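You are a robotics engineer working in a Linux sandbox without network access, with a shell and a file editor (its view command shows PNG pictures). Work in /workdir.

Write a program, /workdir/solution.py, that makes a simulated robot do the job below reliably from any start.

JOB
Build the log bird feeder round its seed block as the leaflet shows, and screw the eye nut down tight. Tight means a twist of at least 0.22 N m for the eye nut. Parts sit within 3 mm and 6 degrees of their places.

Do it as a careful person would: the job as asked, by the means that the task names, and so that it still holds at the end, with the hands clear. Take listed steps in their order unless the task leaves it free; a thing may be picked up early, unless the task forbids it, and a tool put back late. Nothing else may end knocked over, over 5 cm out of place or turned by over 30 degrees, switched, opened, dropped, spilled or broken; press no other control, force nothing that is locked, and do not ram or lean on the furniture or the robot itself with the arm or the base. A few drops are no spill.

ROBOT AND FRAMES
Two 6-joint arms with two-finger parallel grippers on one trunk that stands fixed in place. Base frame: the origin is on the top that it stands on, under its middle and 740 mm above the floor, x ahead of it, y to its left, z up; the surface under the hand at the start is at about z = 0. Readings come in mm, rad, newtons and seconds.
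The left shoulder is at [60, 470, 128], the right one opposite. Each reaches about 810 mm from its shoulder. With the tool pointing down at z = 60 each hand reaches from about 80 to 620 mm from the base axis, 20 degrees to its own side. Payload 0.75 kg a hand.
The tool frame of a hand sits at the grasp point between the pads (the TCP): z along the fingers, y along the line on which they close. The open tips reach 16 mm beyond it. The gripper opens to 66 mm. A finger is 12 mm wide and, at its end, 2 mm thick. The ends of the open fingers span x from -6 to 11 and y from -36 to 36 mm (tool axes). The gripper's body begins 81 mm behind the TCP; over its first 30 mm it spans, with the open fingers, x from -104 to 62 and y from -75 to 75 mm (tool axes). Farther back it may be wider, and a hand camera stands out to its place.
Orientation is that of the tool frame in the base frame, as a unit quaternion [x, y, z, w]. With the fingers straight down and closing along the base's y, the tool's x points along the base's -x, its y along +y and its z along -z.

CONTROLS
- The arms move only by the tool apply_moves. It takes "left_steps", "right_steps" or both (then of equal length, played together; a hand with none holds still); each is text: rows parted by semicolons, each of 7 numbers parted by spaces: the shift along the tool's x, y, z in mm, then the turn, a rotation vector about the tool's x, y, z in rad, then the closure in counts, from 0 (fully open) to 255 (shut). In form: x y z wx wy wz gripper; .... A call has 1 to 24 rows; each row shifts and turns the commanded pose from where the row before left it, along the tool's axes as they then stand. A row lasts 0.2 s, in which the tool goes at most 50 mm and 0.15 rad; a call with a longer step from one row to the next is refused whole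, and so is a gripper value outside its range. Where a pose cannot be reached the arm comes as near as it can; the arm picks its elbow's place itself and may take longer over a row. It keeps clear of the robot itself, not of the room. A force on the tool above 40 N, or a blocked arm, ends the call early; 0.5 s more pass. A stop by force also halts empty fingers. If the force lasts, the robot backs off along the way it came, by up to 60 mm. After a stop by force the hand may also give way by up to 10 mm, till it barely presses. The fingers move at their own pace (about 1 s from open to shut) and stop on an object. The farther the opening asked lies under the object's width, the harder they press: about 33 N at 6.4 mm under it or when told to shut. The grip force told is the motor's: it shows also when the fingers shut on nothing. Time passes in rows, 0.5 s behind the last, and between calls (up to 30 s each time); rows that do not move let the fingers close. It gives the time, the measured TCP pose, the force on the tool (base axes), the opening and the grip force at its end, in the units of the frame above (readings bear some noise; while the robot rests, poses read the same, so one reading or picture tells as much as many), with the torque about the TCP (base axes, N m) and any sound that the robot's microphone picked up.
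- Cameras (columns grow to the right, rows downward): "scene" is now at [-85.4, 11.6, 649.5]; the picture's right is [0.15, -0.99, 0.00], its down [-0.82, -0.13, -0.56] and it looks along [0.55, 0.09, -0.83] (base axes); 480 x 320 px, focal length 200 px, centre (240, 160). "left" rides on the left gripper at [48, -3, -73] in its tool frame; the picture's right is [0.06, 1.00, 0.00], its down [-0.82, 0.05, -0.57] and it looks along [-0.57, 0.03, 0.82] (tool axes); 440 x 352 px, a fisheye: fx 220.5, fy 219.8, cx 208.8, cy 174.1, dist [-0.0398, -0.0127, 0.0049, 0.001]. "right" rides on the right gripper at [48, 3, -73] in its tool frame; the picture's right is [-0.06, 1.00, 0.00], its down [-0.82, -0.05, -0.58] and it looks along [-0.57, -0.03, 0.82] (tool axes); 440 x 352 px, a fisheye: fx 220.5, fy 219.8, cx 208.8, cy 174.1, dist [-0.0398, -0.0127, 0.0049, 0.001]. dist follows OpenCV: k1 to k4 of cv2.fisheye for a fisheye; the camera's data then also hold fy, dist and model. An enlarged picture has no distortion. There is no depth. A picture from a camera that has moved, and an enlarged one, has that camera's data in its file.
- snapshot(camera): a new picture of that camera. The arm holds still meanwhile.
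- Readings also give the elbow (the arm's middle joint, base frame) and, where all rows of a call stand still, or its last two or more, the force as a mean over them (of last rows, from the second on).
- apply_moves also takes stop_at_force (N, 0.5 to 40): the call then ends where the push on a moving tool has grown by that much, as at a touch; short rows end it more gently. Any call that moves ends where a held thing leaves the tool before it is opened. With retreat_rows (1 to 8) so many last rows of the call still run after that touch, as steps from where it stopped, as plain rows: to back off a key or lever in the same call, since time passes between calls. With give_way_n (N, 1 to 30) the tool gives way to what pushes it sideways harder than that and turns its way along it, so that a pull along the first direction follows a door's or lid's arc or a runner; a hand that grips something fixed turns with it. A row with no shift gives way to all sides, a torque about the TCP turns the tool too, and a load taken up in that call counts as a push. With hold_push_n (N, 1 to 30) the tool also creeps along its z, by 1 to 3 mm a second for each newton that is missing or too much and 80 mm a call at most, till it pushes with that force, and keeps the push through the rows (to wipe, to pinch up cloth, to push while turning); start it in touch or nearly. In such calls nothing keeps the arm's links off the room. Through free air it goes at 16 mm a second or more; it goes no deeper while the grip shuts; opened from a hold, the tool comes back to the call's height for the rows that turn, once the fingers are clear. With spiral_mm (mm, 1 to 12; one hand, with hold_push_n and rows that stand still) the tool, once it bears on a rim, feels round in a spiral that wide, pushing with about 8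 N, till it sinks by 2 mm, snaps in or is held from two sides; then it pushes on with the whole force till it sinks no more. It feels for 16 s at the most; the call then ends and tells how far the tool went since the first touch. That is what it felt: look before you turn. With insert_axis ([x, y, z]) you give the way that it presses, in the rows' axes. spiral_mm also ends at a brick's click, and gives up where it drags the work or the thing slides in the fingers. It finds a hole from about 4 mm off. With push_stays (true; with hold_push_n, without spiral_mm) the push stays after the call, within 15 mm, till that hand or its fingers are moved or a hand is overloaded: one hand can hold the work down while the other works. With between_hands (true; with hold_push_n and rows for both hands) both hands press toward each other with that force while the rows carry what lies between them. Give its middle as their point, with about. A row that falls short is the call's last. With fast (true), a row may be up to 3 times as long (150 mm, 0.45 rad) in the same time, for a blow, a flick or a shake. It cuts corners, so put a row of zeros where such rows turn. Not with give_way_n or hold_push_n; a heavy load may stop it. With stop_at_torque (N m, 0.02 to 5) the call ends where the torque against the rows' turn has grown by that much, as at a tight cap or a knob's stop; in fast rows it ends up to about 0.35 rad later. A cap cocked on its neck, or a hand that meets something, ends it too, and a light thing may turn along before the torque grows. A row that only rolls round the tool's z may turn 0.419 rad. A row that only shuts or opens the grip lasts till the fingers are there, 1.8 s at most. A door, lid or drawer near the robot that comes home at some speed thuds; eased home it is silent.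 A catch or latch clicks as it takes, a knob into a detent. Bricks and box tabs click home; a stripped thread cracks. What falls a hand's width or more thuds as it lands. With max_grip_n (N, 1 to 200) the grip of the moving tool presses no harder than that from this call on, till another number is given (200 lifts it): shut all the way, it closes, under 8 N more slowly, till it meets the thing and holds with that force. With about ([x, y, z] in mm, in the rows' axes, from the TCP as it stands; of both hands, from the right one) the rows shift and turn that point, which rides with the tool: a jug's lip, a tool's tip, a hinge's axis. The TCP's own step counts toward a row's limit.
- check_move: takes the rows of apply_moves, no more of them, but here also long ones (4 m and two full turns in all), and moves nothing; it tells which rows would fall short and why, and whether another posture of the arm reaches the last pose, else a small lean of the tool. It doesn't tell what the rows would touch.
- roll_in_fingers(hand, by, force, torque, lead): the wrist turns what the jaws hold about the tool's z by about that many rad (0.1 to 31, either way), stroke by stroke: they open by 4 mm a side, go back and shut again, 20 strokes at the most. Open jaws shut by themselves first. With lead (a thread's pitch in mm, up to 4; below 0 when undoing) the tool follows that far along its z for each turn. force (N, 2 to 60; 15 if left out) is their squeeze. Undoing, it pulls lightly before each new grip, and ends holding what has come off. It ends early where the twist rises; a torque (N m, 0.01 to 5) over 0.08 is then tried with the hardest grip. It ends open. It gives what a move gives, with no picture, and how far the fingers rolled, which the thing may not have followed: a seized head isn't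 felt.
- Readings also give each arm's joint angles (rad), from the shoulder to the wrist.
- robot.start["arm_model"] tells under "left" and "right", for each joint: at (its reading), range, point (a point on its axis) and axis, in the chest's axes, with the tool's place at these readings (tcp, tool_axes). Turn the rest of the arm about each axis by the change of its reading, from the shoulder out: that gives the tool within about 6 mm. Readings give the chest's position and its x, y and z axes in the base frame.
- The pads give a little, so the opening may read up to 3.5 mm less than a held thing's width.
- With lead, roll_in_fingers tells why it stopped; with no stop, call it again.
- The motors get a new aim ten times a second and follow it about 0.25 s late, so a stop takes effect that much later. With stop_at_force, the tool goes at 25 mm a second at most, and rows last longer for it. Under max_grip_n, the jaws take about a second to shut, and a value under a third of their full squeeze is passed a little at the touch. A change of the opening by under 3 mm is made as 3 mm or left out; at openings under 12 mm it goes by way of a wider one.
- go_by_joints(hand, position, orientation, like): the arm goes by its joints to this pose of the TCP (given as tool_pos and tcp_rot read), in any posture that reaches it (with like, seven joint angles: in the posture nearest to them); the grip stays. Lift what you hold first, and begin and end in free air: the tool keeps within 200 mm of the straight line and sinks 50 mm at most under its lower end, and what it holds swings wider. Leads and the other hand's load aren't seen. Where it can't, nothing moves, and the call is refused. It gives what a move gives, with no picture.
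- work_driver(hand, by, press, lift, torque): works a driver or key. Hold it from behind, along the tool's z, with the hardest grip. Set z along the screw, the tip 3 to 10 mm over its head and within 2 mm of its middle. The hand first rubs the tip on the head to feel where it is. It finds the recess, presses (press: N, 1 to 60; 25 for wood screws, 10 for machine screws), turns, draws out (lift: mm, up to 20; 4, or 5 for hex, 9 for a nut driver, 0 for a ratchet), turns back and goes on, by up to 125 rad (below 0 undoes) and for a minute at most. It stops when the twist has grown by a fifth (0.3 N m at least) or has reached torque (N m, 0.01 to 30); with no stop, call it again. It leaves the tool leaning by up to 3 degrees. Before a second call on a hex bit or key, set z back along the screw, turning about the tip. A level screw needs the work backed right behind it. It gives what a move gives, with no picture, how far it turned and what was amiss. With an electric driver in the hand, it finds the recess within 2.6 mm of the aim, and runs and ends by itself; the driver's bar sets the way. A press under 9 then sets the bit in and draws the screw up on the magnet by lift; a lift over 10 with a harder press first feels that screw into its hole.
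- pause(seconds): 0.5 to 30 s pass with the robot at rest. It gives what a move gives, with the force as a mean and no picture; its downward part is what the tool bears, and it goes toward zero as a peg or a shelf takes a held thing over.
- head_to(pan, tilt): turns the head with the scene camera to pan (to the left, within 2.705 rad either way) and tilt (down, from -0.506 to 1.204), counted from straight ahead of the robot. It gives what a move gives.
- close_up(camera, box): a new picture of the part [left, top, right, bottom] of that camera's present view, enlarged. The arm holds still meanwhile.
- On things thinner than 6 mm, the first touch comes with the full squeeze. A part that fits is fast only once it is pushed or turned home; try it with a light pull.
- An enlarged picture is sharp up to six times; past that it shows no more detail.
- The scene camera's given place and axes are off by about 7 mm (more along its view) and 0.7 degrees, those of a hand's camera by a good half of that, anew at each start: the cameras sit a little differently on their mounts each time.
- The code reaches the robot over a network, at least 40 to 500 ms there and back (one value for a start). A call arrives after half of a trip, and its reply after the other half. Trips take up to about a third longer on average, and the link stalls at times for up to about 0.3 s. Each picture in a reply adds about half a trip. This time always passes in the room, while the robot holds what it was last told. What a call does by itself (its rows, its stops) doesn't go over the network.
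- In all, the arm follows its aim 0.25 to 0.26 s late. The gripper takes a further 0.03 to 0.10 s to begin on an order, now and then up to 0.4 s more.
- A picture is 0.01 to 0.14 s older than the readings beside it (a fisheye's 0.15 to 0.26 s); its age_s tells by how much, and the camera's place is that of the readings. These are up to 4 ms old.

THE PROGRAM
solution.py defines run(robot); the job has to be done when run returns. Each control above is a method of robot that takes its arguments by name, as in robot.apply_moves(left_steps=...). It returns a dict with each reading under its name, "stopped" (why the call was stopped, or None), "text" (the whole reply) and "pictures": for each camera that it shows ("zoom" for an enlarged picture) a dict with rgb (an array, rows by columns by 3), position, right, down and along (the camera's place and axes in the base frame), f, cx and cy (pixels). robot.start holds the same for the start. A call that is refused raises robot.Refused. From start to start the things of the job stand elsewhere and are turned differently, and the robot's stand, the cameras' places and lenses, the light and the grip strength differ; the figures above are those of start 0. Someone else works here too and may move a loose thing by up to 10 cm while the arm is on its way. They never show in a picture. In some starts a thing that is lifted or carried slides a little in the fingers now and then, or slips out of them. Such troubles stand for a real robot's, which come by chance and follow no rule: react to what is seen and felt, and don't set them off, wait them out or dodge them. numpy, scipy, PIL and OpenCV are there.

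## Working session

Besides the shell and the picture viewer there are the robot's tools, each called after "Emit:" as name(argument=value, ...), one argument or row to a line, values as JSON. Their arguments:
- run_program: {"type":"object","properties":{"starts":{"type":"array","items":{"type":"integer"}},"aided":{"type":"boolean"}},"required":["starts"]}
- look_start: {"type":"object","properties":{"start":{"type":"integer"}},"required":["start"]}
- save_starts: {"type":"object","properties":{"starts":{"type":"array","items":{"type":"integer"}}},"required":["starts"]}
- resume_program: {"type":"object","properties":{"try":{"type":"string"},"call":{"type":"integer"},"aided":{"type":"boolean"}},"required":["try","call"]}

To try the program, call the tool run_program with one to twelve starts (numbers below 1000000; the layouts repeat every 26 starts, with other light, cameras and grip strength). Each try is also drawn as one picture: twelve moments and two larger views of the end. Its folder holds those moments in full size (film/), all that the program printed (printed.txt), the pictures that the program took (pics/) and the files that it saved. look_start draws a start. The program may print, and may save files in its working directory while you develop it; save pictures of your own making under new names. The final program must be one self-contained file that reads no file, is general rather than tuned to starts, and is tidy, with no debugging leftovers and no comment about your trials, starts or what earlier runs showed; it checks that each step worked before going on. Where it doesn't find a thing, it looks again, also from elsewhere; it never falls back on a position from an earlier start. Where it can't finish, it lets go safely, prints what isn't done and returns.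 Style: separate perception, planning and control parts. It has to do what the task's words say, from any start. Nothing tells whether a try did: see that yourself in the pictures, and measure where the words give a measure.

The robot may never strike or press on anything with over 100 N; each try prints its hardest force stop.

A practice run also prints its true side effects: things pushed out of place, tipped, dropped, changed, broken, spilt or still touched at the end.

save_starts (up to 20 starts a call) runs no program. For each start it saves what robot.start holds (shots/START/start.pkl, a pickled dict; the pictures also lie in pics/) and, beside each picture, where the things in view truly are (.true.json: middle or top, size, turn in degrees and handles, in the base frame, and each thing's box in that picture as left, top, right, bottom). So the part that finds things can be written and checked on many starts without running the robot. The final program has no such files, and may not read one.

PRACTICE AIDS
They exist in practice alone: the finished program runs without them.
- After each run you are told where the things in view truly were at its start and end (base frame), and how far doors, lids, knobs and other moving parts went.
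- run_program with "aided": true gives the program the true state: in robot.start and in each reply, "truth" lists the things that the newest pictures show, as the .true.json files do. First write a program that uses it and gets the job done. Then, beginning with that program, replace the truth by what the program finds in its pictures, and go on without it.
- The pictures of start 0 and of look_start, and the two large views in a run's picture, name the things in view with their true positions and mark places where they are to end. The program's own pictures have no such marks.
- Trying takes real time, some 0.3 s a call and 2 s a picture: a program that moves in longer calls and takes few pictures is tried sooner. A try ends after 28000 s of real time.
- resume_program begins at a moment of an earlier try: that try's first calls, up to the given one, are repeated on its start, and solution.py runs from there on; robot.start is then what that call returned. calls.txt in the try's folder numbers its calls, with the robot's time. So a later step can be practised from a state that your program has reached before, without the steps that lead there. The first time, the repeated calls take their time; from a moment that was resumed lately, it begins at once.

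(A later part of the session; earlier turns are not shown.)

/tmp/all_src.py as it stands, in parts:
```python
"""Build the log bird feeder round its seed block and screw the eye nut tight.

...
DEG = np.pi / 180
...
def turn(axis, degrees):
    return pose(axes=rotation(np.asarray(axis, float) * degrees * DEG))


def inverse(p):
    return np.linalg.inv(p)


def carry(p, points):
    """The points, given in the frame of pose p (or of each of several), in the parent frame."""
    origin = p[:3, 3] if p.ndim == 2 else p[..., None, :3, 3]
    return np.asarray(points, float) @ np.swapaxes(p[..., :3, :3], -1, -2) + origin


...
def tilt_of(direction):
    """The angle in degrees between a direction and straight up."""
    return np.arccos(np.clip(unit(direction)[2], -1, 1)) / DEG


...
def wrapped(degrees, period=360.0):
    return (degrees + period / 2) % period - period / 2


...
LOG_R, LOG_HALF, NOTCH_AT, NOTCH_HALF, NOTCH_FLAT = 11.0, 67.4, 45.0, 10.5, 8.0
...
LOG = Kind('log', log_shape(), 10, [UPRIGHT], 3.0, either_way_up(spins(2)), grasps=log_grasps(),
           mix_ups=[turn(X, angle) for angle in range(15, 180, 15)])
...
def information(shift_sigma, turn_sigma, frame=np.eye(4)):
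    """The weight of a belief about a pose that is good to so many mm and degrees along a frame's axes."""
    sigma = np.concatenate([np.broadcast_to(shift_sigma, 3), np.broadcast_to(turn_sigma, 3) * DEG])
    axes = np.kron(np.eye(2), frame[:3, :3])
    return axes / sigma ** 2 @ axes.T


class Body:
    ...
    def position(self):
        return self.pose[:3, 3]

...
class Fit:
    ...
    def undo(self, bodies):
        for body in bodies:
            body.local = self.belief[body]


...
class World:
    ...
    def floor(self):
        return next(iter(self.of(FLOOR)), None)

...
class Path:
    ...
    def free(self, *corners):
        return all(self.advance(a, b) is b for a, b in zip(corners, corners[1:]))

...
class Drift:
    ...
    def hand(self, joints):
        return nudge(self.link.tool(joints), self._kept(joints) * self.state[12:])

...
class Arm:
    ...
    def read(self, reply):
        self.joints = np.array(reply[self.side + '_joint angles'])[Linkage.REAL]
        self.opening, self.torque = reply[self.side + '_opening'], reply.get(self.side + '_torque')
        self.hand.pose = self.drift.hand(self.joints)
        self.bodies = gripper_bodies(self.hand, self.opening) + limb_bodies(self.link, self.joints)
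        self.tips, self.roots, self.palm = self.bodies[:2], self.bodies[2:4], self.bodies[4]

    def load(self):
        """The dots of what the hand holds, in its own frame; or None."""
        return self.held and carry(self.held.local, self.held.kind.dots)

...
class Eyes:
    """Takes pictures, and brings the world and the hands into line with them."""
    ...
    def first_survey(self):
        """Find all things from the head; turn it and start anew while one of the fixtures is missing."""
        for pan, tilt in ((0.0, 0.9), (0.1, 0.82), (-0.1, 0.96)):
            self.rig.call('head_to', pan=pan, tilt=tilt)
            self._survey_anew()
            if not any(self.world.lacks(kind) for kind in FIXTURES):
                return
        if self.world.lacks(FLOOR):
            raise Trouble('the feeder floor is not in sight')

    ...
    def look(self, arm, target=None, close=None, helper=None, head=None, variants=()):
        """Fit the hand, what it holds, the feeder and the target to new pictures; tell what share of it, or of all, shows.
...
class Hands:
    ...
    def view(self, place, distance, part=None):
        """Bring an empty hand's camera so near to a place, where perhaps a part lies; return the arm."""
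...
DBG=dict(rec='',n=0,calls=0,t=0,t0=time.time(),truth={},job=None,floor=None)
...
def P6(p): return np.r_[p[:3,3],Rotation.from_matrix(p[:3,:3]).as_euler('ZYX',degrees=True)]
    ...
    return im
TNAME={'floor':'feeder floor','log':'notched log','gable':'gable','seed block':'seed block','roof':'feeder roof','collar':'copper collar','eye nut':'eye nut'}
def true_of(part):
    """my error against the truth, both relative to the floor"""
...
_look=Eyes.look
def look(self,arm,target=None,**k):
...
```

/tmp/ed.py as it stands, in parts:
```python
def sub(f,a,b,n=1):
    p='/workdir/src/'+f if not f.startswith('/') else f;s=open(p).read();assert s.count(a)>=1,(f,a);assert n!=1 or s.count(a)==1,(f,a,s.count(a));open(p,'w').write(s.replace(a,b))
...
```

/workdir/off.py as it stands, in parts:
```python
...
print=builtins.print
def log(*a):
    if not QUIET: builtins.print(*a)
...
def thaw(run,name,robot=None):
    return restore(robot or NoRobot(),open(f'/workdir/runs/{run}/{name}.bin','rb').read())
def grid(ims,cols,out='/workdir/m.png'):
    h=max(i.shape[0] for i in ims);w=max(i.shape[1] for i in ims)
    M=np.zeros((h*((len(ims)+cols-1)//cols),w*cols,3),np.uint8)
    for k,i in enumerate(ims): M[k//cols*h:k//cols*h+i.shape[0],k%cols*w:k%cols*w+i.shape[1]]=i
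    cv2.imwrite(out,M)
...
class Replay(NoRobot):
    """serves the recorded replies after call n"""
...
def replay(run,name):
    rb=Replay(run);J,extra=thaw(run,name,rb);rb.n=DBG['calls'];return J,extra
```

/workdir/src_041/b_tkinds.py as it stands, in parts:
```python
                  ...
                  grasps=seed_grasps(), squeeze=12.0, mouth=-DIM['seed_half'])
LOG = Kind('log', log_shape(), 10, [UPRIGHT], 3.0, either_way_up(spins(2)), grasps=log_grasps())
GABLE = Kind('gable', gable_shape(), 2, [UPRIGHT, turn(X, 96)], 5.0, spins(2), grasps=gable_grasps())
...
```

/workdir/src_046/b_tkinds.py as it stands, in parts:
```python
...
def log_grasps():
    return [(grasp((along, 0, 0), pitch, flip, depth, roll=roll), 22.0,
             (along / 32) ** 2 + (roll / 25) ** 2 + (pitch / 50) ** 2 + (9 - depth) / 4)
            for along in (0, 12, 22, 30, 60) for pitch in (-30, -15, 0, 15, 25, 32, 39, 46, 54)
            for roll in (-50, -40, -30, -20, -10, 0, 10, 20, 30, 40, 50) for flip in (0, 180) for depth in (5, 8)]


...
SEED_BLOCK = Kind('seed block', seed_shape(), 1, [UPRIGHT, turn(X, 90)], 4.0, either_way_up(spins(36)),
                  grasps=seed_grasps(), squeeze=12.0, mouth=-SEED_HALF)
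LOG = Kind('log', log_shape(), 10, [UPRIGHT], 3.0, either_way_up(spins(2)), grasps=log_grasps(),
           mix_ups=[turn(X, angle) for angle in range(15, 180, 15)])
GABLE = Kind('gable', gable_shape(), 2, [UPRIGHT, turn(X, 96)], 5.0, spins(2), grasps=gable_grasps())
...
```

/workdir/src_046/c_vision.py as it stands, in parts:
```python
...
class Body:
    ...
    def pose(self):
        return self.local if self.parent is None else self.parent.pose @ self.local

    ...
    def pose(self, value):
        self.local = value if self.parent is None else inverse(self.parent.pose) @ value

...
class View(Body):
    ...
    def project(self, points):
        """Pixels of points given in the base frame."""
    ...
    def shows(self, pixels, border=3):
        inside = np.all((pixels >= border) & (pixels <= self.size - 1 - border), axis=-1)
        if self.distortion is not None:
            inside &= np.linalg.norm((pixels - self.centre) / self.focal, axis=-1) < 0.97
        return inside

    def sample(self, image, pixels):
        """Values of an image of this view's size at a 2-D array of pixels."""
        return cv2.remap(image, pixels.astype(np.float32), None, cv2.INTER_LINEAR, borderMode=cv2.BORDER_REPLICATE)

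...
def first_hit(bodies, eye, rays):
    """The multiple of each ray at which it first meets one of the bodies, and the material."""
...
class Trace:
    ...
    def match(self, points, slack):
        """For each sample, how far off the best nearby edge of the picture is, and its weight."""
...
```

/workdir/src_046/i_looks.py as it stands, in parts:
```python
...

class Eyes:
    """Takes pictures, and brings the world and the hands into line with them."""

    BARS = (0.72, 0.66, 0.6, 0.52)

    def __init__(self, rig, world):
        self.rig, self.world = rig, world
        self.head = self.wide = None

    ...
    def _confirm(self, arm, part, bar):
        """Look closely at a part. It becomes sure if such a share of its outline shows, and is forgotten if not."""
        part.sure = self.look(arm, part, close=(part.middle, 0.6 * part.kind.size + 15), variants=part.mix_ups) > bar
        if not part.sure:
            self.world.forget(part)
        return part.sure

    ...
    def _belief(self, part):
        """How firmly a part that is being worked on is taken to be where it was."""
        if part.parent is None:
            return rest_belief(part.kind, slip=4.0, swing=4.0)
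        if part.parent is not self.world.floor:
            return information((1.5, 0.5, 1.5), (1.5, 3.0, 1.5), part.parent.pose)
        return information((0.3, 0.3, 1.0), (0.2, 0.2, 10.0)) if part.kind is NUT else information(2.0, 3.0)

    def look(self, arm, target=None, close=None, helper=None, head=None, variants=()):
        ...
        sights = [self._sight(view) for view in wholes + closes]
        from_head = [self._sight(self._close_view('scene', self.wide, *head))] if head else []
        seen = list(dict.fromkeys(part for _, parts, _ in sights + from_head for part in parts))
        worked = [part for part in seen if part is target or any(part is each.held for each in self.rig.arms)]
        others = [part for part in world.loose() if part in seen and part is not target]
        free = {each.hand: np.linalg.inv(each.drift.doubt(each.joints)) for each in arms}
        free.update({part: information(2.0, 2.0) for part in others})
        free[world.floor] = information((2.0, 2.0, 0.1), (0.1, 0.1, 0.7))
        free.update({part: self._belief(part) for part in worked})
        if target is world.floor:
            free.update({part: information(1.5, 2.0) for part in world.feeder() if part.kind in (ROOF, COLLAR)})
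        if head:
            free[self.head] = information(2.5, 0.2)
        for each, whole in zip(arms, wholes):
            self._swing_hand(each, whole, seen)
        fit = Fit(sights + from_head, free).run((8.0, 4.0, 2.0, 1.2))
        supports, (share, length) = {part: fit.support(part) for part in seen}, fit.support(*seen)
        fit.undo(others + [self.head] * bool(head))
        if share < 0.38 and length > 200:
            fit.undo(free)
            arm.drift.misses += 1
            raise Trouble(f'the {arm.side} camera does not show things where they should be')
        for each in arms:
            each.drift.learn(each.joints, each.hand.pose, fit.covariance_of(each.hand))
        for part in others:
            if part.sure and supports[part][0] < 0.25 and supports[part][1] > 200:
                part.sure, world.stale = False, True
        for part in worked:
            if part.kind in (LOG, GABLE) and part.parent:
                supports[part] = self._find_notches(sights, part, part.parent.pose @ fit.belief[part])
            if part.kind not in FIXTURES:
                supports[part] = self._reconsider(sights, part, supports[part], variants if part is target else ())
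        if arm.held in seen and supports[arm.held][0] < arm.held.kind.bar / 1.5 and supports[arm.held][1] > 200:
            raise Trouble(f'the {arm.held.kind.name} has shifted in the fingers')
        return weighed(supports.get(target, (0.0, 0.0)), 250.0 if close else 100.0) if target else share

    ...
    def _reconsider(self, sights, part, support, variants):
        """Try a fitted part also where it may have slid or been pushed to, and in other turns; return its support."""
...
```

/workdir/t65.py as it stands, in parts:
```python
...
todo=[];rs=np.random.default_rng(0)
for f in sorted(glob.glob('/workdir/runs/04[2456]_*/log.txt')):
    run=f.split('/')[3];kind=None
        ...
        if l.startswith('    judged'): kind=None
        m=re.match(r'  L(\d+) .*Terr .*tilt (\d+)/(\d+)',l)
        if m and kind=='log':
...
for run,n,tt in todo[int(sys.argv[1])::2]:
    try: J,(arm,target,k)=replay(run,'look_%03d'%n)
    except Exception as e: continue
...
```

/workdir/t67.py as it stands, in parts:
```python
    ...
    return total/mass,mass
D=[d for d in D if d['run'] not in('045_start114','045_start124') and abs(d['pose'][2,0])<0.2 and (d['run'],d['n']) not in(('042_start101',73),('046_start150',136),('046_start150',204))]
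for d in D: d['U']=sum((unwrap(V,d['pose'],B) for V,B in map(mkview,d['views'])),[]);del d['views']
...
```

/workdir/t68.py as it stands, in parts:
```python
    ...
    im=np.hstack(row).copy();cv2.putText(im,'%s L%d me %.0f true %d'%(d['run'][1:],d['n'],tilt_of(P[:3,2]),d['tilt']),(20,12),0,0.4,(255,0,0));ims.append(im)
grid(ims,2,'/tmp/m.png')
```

```bash
cd /workdir && cp -r src src_046b 2>/dev/null; cat >> src/c_vision.py <<'EOF'
def correlation(signal, patterns, weights):
    """How well a signal suits each of some patterns, from -1 to 1. A faint signal suits none."""
    weights = weights / weights.sum()
    signal, patterns = signal - signal @ weights, patterns - (patterns @ weights)[:, None]
    return patterns @ (signal * weights) / np.sqrt((patterns ** 2 @ weights + 0.02) * (signal ** 2 @ weights + 0.02))


def notch_scores(view, blockers, log, end, rolls):
    """How well a view shows the notch at one end of a log that is rolled on by each of these angles; and how much that counts.

    On the log's round face, unrolled into rows along it, the notch is a patch with dark or bright ends and sharp sides.
    """
    eye = carry(inverse(log.pose), view.position)
    angles = np.arctan2(eye[1], eye[2]) + np.linspace(-0.78, 0.78, 57) * np.arccos(min(LOG_R / np.hypot(*eye[1:]), 1))
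    along, around = np.meshgrid(end * (NOTCH_AT + np.linspace(-17, 17, 69)), angles)
    points = carry(log.pose, np.dstack([along, LOG_R * np.sin(around), LOG_R * np.cos(around)]))
    pixels, rays = view.project(points), (points - view.position).reshape(-1, 3)
    clear = first_hit([body for body in blockers if body is not log], view.position, rays)[0].reshape(along.shape) > 0.99
    weights = (view.shows(pixels) & clear).all(axis=1) * np.minimum(np.linalg.norm(pixels[:, -1] - pixels[:, 0], axis=1) / 68, 1) ** 2
    if np.count_nonzero(weights) < 20:
        return np.zeros(len(rolls)), 0.0
    shade = np.sqrt(view.sample(view.smooth, pixels) + 10)
    steps = np.linalg.norm(shade[:, 4:] - shade[:, :-4], axis=2)
    ends = steps[:, 6:17].max(axis=1) + steps[:, -17:-6].max(axis=1) - 2 * np.median(steps, axis=1)
    patch = shade[:, 17:-17].mean(axis=1) - np.hstack([shade[:, :8], shade[:, -8:]]).mean(axis=1)
    sides = np.linalg.norm(np.gradient(patch, axis=0), axis=1)
    off = np.abs(wrapped(angles / DEG + rolls[:, None], 180)) * DEG / np.arccos(NOTCH_FLAT / LOG_R)
    by_ends = correlation(np.log(np.maximum(ends, 0) + 0.2), np.sqrt(np.maximum(1.08 - off ** 2, 0)), weights)
    by_sides = correlation(np.log(sides + 0.05), np.exp(-0.5 * ((off - 1) / 0.06) ** 2), weights)
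    return (2 * by_ends + by_sides) / 3, weights.sum()


def mend_roll(sights, log, margin):
    """Roll a log to where its notches show, if they show clearly, and by a margin better than where they are taken to be."""
    rolls = np.arange(-90, 90, 2.0)
    scores, masses = zip(*(notch_scores(view, blockers, log, end, rolls) for view, _, blockers in sights for end in (-1, 1)))
    scores = np.dot(masses, scores) / (sum(masses) + 3)
    if scores.max() > max(0.45, scores[len(rolls) // 2] + margin):
        log.pose = log.pose @ turn(X, rolls[np.argmax(scores)])


EOF
cat > t69.py <<'EOF'
"""roll estimator on replayed looks (loose, held, laid): t69.py PART"""
import os;os.environ['QUIET']='1'
from off import *
import re,off
todo=[];rs=np.random.default_rng(1)
for f in sorted(glob.glob('/workdir/runs/04[2456]_*/log.txt')):
    run=f.split('/')[3];kind=None
    if run in('045_start114','045_start124'): continue
    for l in open(f):
        if l.startswith(('take','explore','check')): kind=l.split()[1]
        m=re.match(r'  L(\d+) .*Terr .*tilt (\d+)/(\d+)',l)
        if m and kind=='log':
            a,b=int(m[2]),int(m[3]);odd=abs(min(a,180-a)-min(b,180-b))>6 or 8<min(b,180-b)<50
            if odd or rs.uniform()<(0.35 if 'tgt' in l else 0.12): todo.append((run,int(m[1]),b))
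print(len(todo));out=[];rolls=np.arange(-90,90,2.0)
for run,n,tt in todo[int(sys.argv[1])::2]:
    try: J,(arm,target,k)=replay(run,'look_%03d'%n)
    except Exception as e: continue
    p=target or arm.held
    if p is None or p.kind is not LOG: continue
    S=[];old=Eyes._sight;k.pop('variants',None)
    def sight(s,v): S.append(old(s,v));return S[-1]
    Eyes._sight=sight
    try: off._look(J.eyes,arm,target,**k)
    except Exception as e: pass
    Eyes._sight=old
    if abs(p.pose[2,0])>0.2: continue
    sc,ms=zip(*(notch_scores(v,b,p,e,rolls) for v,_,b in S for e in(-1,1)));sc=np.dot(ms,sc)/(sum(ms)+3);j=sc.argmax();f=lambda t:min(t,180-t)
    out.append((run,n,'loose' if p.parent is None else 'laid' if p.parent is J.world.floor else 'held',f(tt),f(tilt_of(p.pose[:3,2])),f(tilt_of((p.pose@turn(X,rolls[j]))[:3,2])),sc[j],sc[j]-sc[45],sum(ms),len(S)))
pickle.dump(out,open('/tmp/r%s.pkl'%sys.argv[1],'wb'))
EOF
(python3 t69.py 0 & python3 t69.py 1; wait) 2>&1 | tail -5
cat > t69b.py <<'EOF'
import pickle,numpy as np
D=sorted(pickle.load(open('/tmp/r0.pkl','rb'))+pickle.load(open('/tmp/r1.pkl','rb')))
for kind in('loose','held','laid'):
    R=np.array([d[3:] for d in D if d[2]==kind]);good=abs(R[:,1]-R[:,0])<6;e=abs(R[:,2]-R[:,0])
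    print(kind,len(R),'median err',np.median(e).round(1),'corr',np.median(R[:,3]).round(2),'false moves (>6 deg) by margin',[(m,int((good&(e>6)&(R[:,3]>.45)&(R[:,4]>m)).sum())) for m in(0,.05,.1,.15,.2,.25,.3)])
    for d in D:
        if d[2]==kind and (abs(d[4]-d[3])>6 or (abs(d[5]-d[3])>6 and d[6]>.45 and d[7]>.1)) and not(d[0]=='046_start128' and 71<d[1]<80): print('  ',d[0][1:3],d[0][9:],d[1],'true %d old %.0f new %.0f corr %.2f gain %.2f mass %.0f views %d'%d[3:])
EOF
python3 t69b.py
```

```text
457
457
loose 148 median err 0.9 corr 0.63 false moves (>6 deg) by margin [(0, 3), (0.05, 3), (0.1, 2), (0.15, 2), (0.2, 0), (0.25, 0), (0.3, 0)]
   42 101 73 true 32 old 31 new 47 corr 0.55 gain 0.15 mass 66 views 1
   42 101 75 true 32 old 1 new 31 corr 0.68 gain 0.33 mass 58 views 2
   42 101 78 true 32 old 3 new 31 corr 0.65 gain 0.55 mass 57 views 1
   42 101 79 true 32 old 3 new 40 corr 0.58 gain 0.47 mass 59 views 1
   42 101 81 true 20 old 2 new 18 corr 0.70 gain 0.38 mass 110 views 2
   42 101 90 true 0 old 27 new 1 corr 0.64 gain 0.35 mass 49 views 1
   42 89 17 true 41 old 1 new 45 corr 0.53 gain 0.63 mass 92 views 2
   46 128 15 true 32 old 2 new 32 corr 0.47 gain 0.17 mass 82 views 2
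   46 128 69 true 32 old 4 new 32 corr 0.68 gain 0.47 mass 50 views 1
   46 150 65 true 0 old 19 new 2 corr 0.63 gain 0.25 mass 51 views 1
   46 150 136 true 0 old 3 new 15 corr 0.48 gain 0.18 mass 103 views 2
held 133 median err 0.8 corr 0.64 false moves (>6 deg) by margin [(0, 8), (0.05, 5), (0.1, 2), (0.15, 2), (0.2, 0), (0.25, 0), (0.3, 0)]
   42 101 91 true 28 old 3 new 31 corr 0.68 gain 0.48 mass 62 views 1
   42 101 92 true 28 old 1 new 30 corr 0.65 gain 0.57 mass 62 views 1
   42 101 93 true 28 old 0 new 32 corr 0.53 gain 0.63 mass 62 views 1
   42 101 94 true 28 old 1 new 31 corr 0.49 gain 0.45 mass 62 views 1
   42 101 95 true 29 old 0 new 30 corr 0.58 gain 0.39 mass 62 views 1
   42 101 96 true 28 old 1 new 31 corr 0.35 gain 0.51 mass 62 views 1
   42 101 97 true 29 old 0 new 28 corr 0.31 gain 0.11 mass 62 views 1
   42 86 60 true 0 old 1 new 9 corr 0.61 gain 0.18 mass 57 views 1
   42 87 63 true 2 old 1 new 10 corr 0.55 gain 0.16 mass 57 views 1
   44 101 36 true 9 old 2 new 2 corr 0.66 gain 0.00 mass 57 views 1
   46 128 70 true 27 old 0 new 28 corr 0.57 gain 0.49 mass 63 views 1
   46 128 71 true 26 old 1 new 28 corr 0.58 gain 0.53 mass 63 views 1
   46 128 80 true 26 old 0 new 26 corr 0.63 gain 0.57 mass 63 views 1
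   46 143 69 true 9 old 1 new 9 corr 0.59 gain 0.22 mass 57 views 1
   46 143 70 true 8 old 1 new 11 corr 0.53 gain 0.32 mass 57 views 1
   46 150 20 true 10 old 3 new 9 corr 0.65 gain 0.18 mass 57 views 1
   46 150 69 true 20 old 1 new 30 corr 0.67 gain 0.53 mass 57 views 1
   46 150 70 true 20 old 1 new 29 corr 0.65 gain 0.45 mass 57 views 1
laid 123 median err 1.3 corr 0.63 false moves (>6 deg) by margin [(0, 9), (0.05, 2), (0.1, 1), (0.15, 0), (0.2, 0), (0.25, 0), (0.3, 0)]
   42 89 32 true 0 old 0 new 14 corr 0.63 gain 0.12 mass 40 views 1
   44 107 38 true 10 old 0 new 10 corr 0.66 gain 0.23 mass 54 views 1
   45 123 34 true 10 old 2 new 9 corr 0.66 gain 0.14 mass 55 views 1
   46 128 81 true 13 old 2 new 18 corr 0.64 gain 0.28 mass 58 views 1
   46 128 82 true 13 old 1 new 18 corr 0.44 gain 0.03 mass 39 views 1
   46 128 83 true 13 old 1 new 18 corr 0.60 gain 0.31 mass 43 views 1
```

```bash
cd /workdir && python3 - <<'EOF'
import sys;sys.path.insert(0,'/tmp')
from ed import *
sub('b_tkinds.py',""", grasps=log_grasps(),
           mix_ups=[turn(X, angle) for angle in range(15, 180, 15)])""",", grasps=log_grasps())")
sub('i_looks.py',"""                supports[part] = self._reconsider(sights, part, supports[part], variants if part is target else ())
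""","""                supports[part] = self._reconsider(sights, part, supports[part], variants if part is target else ())
            if part.kind is LOG:
                mend_roll(sights, part, 0.05 if close else 0.2)
""")
sub('i_looks.py',"""        free.update({part: self._belief(part) for part in worked})
""","""        laid = [part for part in seen if part.parent is world.floor and part is not target and part.kind in (LOG, GABLE, SEED_BLOCK) and PLAY]
        free.update({part: information((PLAY, PLAY, 0.2), (0.2, 0.2, PLAY)) for part in laid})
        free.update({part: self._belief(part) for part in worked})
""")
sub('i_looks.py',"fit.undo(others + [self.head] * bool(head))","fit.undo(others + laid + [self.head] * bool(head))")
sub('i_looks.py',"class Eyes:","PLAY = 0.8\n\n\nclass Eyes:")
EOF
cat > t70.py <<'EOF'
"""sequential replay of a run's looks, carrying drift and floor: t70.py RUN PLAY"""
import os;os.environ['QUIET']='1'
from off import *
import re,off
num=lambda s:np.array(re.findall(r'-?\d+\.?\d*',s),float)
run=sys.argv[1];off.PLAY=float(sys.argv[2]);out=[];state=None;rb=Replay(run);heldloc={}
L=open(f'/workdir/runs/{run}/log.txt').read();last=int(re.findall(r'  L(\d+) ',L.split(' stage 3 ')[0])[-1])
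for n in range(3,last+1):
    J,(arm,target,k)=thaw(run,'look_%03d'%n,rb);rb.n=DBG['calls']
    if state:
        for a,(st,cov,la,z,sh,le) in zip(J.rig.arms,state[0]):
            d=a.drift;d.state,d.covariance,d.last,d.link.zero,d.link.shoulder,d.link.lean=st,cov,la,z,sh,le;a.hand.pose=d.hand(a.joints)
        J.world.floor.pose=state[1]
    try: off._look(J.eyes,arm,target,**k)
    except Trouble as e: pass
    state=[(a.drift.state,a.drift.covariance,a.drift.last,a.link.zero,a.link.shoulder,a.link.lean) for a in J.rig.arms],J.world.floor.pose
    p=arm.held or target
    if p and p.kind in(LOG,GABLE) and np.linalg.norm((p.middle-J.world.floor.position)[:2])<60:
        t=true_of(p)
        if 'Terr' in t: out.append((n,p is arm.held,p.position[2],*(J.world.floor.pose[:3,:3].T@num(t.split('[')[1].split(']')[0])),float(t.split('yaw')[1].split()[0])))
pickle.dump(np.array(out),open(f'/tmp/seq_{run}_{sys.argv[2]}.pkl','wb'))
EOF
cat > t70b.py <<'EOF'
import pickle,glob,numpy as np,sys
np.set_printoptions(precision=2,suppress=True)
for f in sorted(glob.glob('/tmp/seq_*.pkl')):
    A=pickle.load(open(f,'rb'));A[:,6]=(A[:,6]+90)%180-90;r=lambda B:np.sqrt((B[:,3:]**2).mean(axis=0))
    print(f[9:-4].ljust(20),len(A),'low',r(A[A[:,2]<80]),'high',r(A[A[:,2]>=80]),'max',np.abs(A[:,3:]).max(axis=0))
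EOF
time (for r in 046_start128 046_start125 ; do python3 t70.py $r 0 & python3 t70.py $r 0.8; wait; done) 2>&1 | tail; python3 t70b.py
```

```text
046_start125_0.8     54 low [0.52 0.56 0.34 0.65] high [0.56 0.8  1.03 0.51] max [1.42 1.78 4.5  1.  ]
046_start125_0       54 low [0.56 0.62 0.34 0.69] high [0.56 0.97 1.05 0.7 ] max [1.29 2.28 4.4  2.  ]
046_start128_0.8     80 low [0.43 0.52 0.39 0.61] high [0.82 1.67 2.37 1.39] max [2.32 4.54 5.   3.  ]
046_start128_0       80 low [0.83 0.42 0.54 0.69] high [1.21 2.1  2.48 1.79] max [2.7  4.91 5.79 4.  ]
real	4m18.776s
user	8m7.576s
sys	0m2.137s
```

```bash
cd /workdir && cat > t71.py <<'EOF'
"""replay one look, draw: t71.py RUN N [PLAY]"""
from off import *
import off
run=sys.argv[1];ims=[]
if len(sys.argv)>3: off.PLAY=float(sys.argv[3])
for n in map(int,sys.argv[2].split(',')):
    J,(arm,target,k)=replay(run,'look_%03d'%n)
    try: J.eyes.look(arm,target,**k)
    except Trouble as e: print(e)
    ims.append(cv2.imread('L%03d_0.jpg'%n))
    print([(t['name'][-5:],t['centre'],t['yaw'],t.get('tilt')) for t in DBG['truth'] if t['name'] in('feeder floor','notched log','gable','seed block')],P6(J.world.floor.pose))
grid(ims,2,'/tmp/m.png')
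EOF
python3 t71.py 046_start128 85,100 0.8 | cut -c1-900
```

```text
  L86 c409 l share 0.66/3182 0.84/817 hand [-0.8  0.8  2.6 -0.8  0.1 -0.4] held [-0.3  1.  -0.6  0.   0.1  0. ] fl [-1.2 -1.  -0.1] Terr [-0.6  2.2  2.3] yaw -0 tilt 1/0  BEST [ 0.1 -0.  -0.1  0.  -0.1  0. ] 0.84 slide 0.00
[('floor', [418.0, 31.0, 103.0], -178.0, 0), ('d log', [464.0, 33.0, 35.0], 92.0, 0), ('d log', [465.0, 33.0, 99.0], 92.0, 0), ('d log', [421.0, -13.0, 51.0], 2.0, 0), ('d log', [418.0, 78.0, 83.0], 1.0, 180), ('d log', [421.0, -12.0, 83.0], 1.0, 0), ('d log', [374.0, 31.0, 67.0], 92.0, 0), ('d log', [464.0, 33.0, 67.0], -88.0, 0), ('d log', [374.0, 30.0, 35.0], 92.0, 0), ('d log', [418.0, 77.0, 51.0], -178.0, 180), ('d log', [372.0, 31.0, 100.0], 92.0, 13), ('block', [417.0, 31.0, 53.0], -43.0, 180), ('gable', [415.0, 74.0, 156.0], -178.0, 0), ('gable', [410.0, 228.0, 46.0], 176.0, 0)] [404.9  32.2   0.5   1.8  -0.1  -0.3]
  L101 c469 l share 0.59/2712 0.79/804 hand [ 0.3  1.3  4.1 -0.4  0.7 -0.2] held [ 1.9  0.8  0.4 -0.3  0.5 -0.1] fl [-0.   1.1 -1.1] Terr [0.3 1.8 3.4] yaw 0 tilt 1/0  BEST [ 0.  -0.  -0.1 -0.  -0.   0. ] 0.80 slide 0.00
[('floor', [418.0, 31.0, 103.0], -178.0, 0), ('d log', [464.0, 32.0, 35.0], 92.0, 0), ('d log', [465.0, 29.0, 99.0], 93.0, 0), ('d log', [421.0, -15.0, 51.0], 1.0, 0), ('d log', [419.0, 74.0, 83.0], 1.0, 180), ('d log', [422.0, -16.0, 83.0], 1.0, 0), ('d log', [375.0, 29.0, 67.0], 92.0, 0), ('d log', [465.0, 31.0, 67.0], -88.0, 0), ('d log', [374.0, 29.0, 35.0], 92.0, 0), ('d log', [418.0, 75.0, 51.0], -179.0, 180), ('d log', [376.0, 28.0, 99.0], 92.0, 0), ('block', [417.0, 31.0, 53.0], -43.0, 180), ('gable', [420.0, 70.0, 136.0], -176.0, 2), ('gable', [421.0, -16.0, 155.0], -178.0, 0)] [406.1  33.8   0.7   0.7  -0.2  -0.1][ WARN:0@2.907] global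 loadsave.cpp:275 findDecoder imread_('L085_0.jpg'): can't open/read file: check file path/integrity
[ WARN:0@3.933] global loadsave.cpp:275 findDecoder imread_('L100_0.jpg'): can't open/read file: check file path/integrity
Traceback (most recent call last):
  File "/workdir/t71.py", line 12, in <module>
    grid(ims,2,'/tmp/m.png')
    ~~~~^^^^^^^^^^^^^^^^^^^^
  File "/workdir/off.py", line 17, in grid
    h=max(i.shape[0] for i in ims);w=max(i.shape[1] for i in ims)
  File "/workdir/off.py", line 17, in <genexpr>
    h=max(i.shape[0] for i in ims);w=max(i.shape[1] for i in ims)
          ^^^^^^^
AttributeError: 'NoneType' object has no attribute 'shape'
```

View /tmp/m.png

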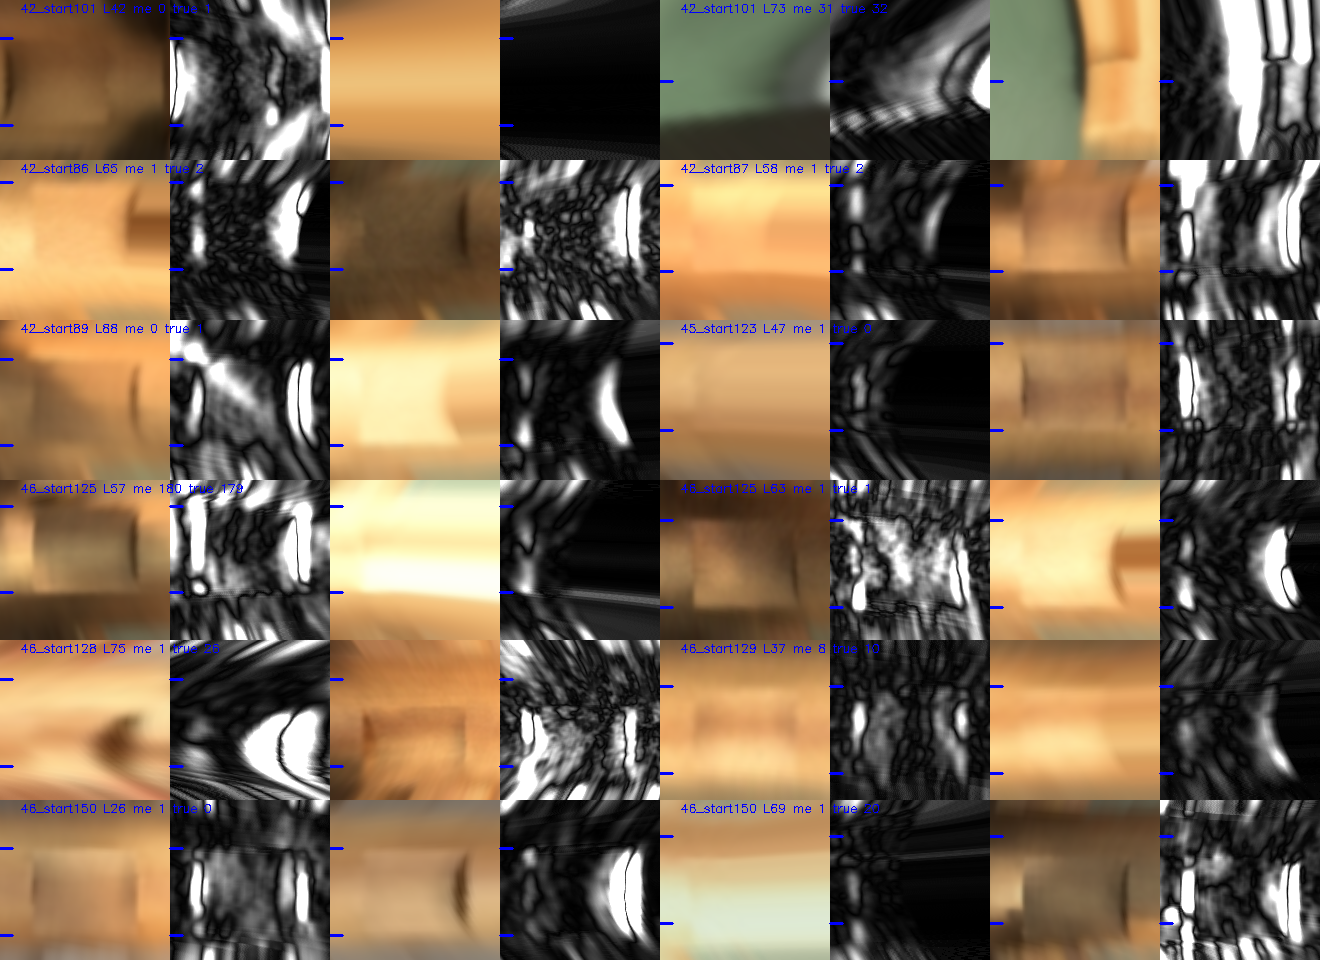

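```bash
cd /workdir && wc -l src/*.py
```

```text
   271 src/a_geometry.py
   159 src/b_shapes.py
   132 src/b_tkinds.py
   439 src/c_vision.py
   321 src/d_search.py
    76 src/f_kinematics.py
   485 src/g_planning.py
   327 src/h_control.py
   284 src/i_looks.py
   336 src/j_hands.py
   216 src/k_job.py
  3046 total
```

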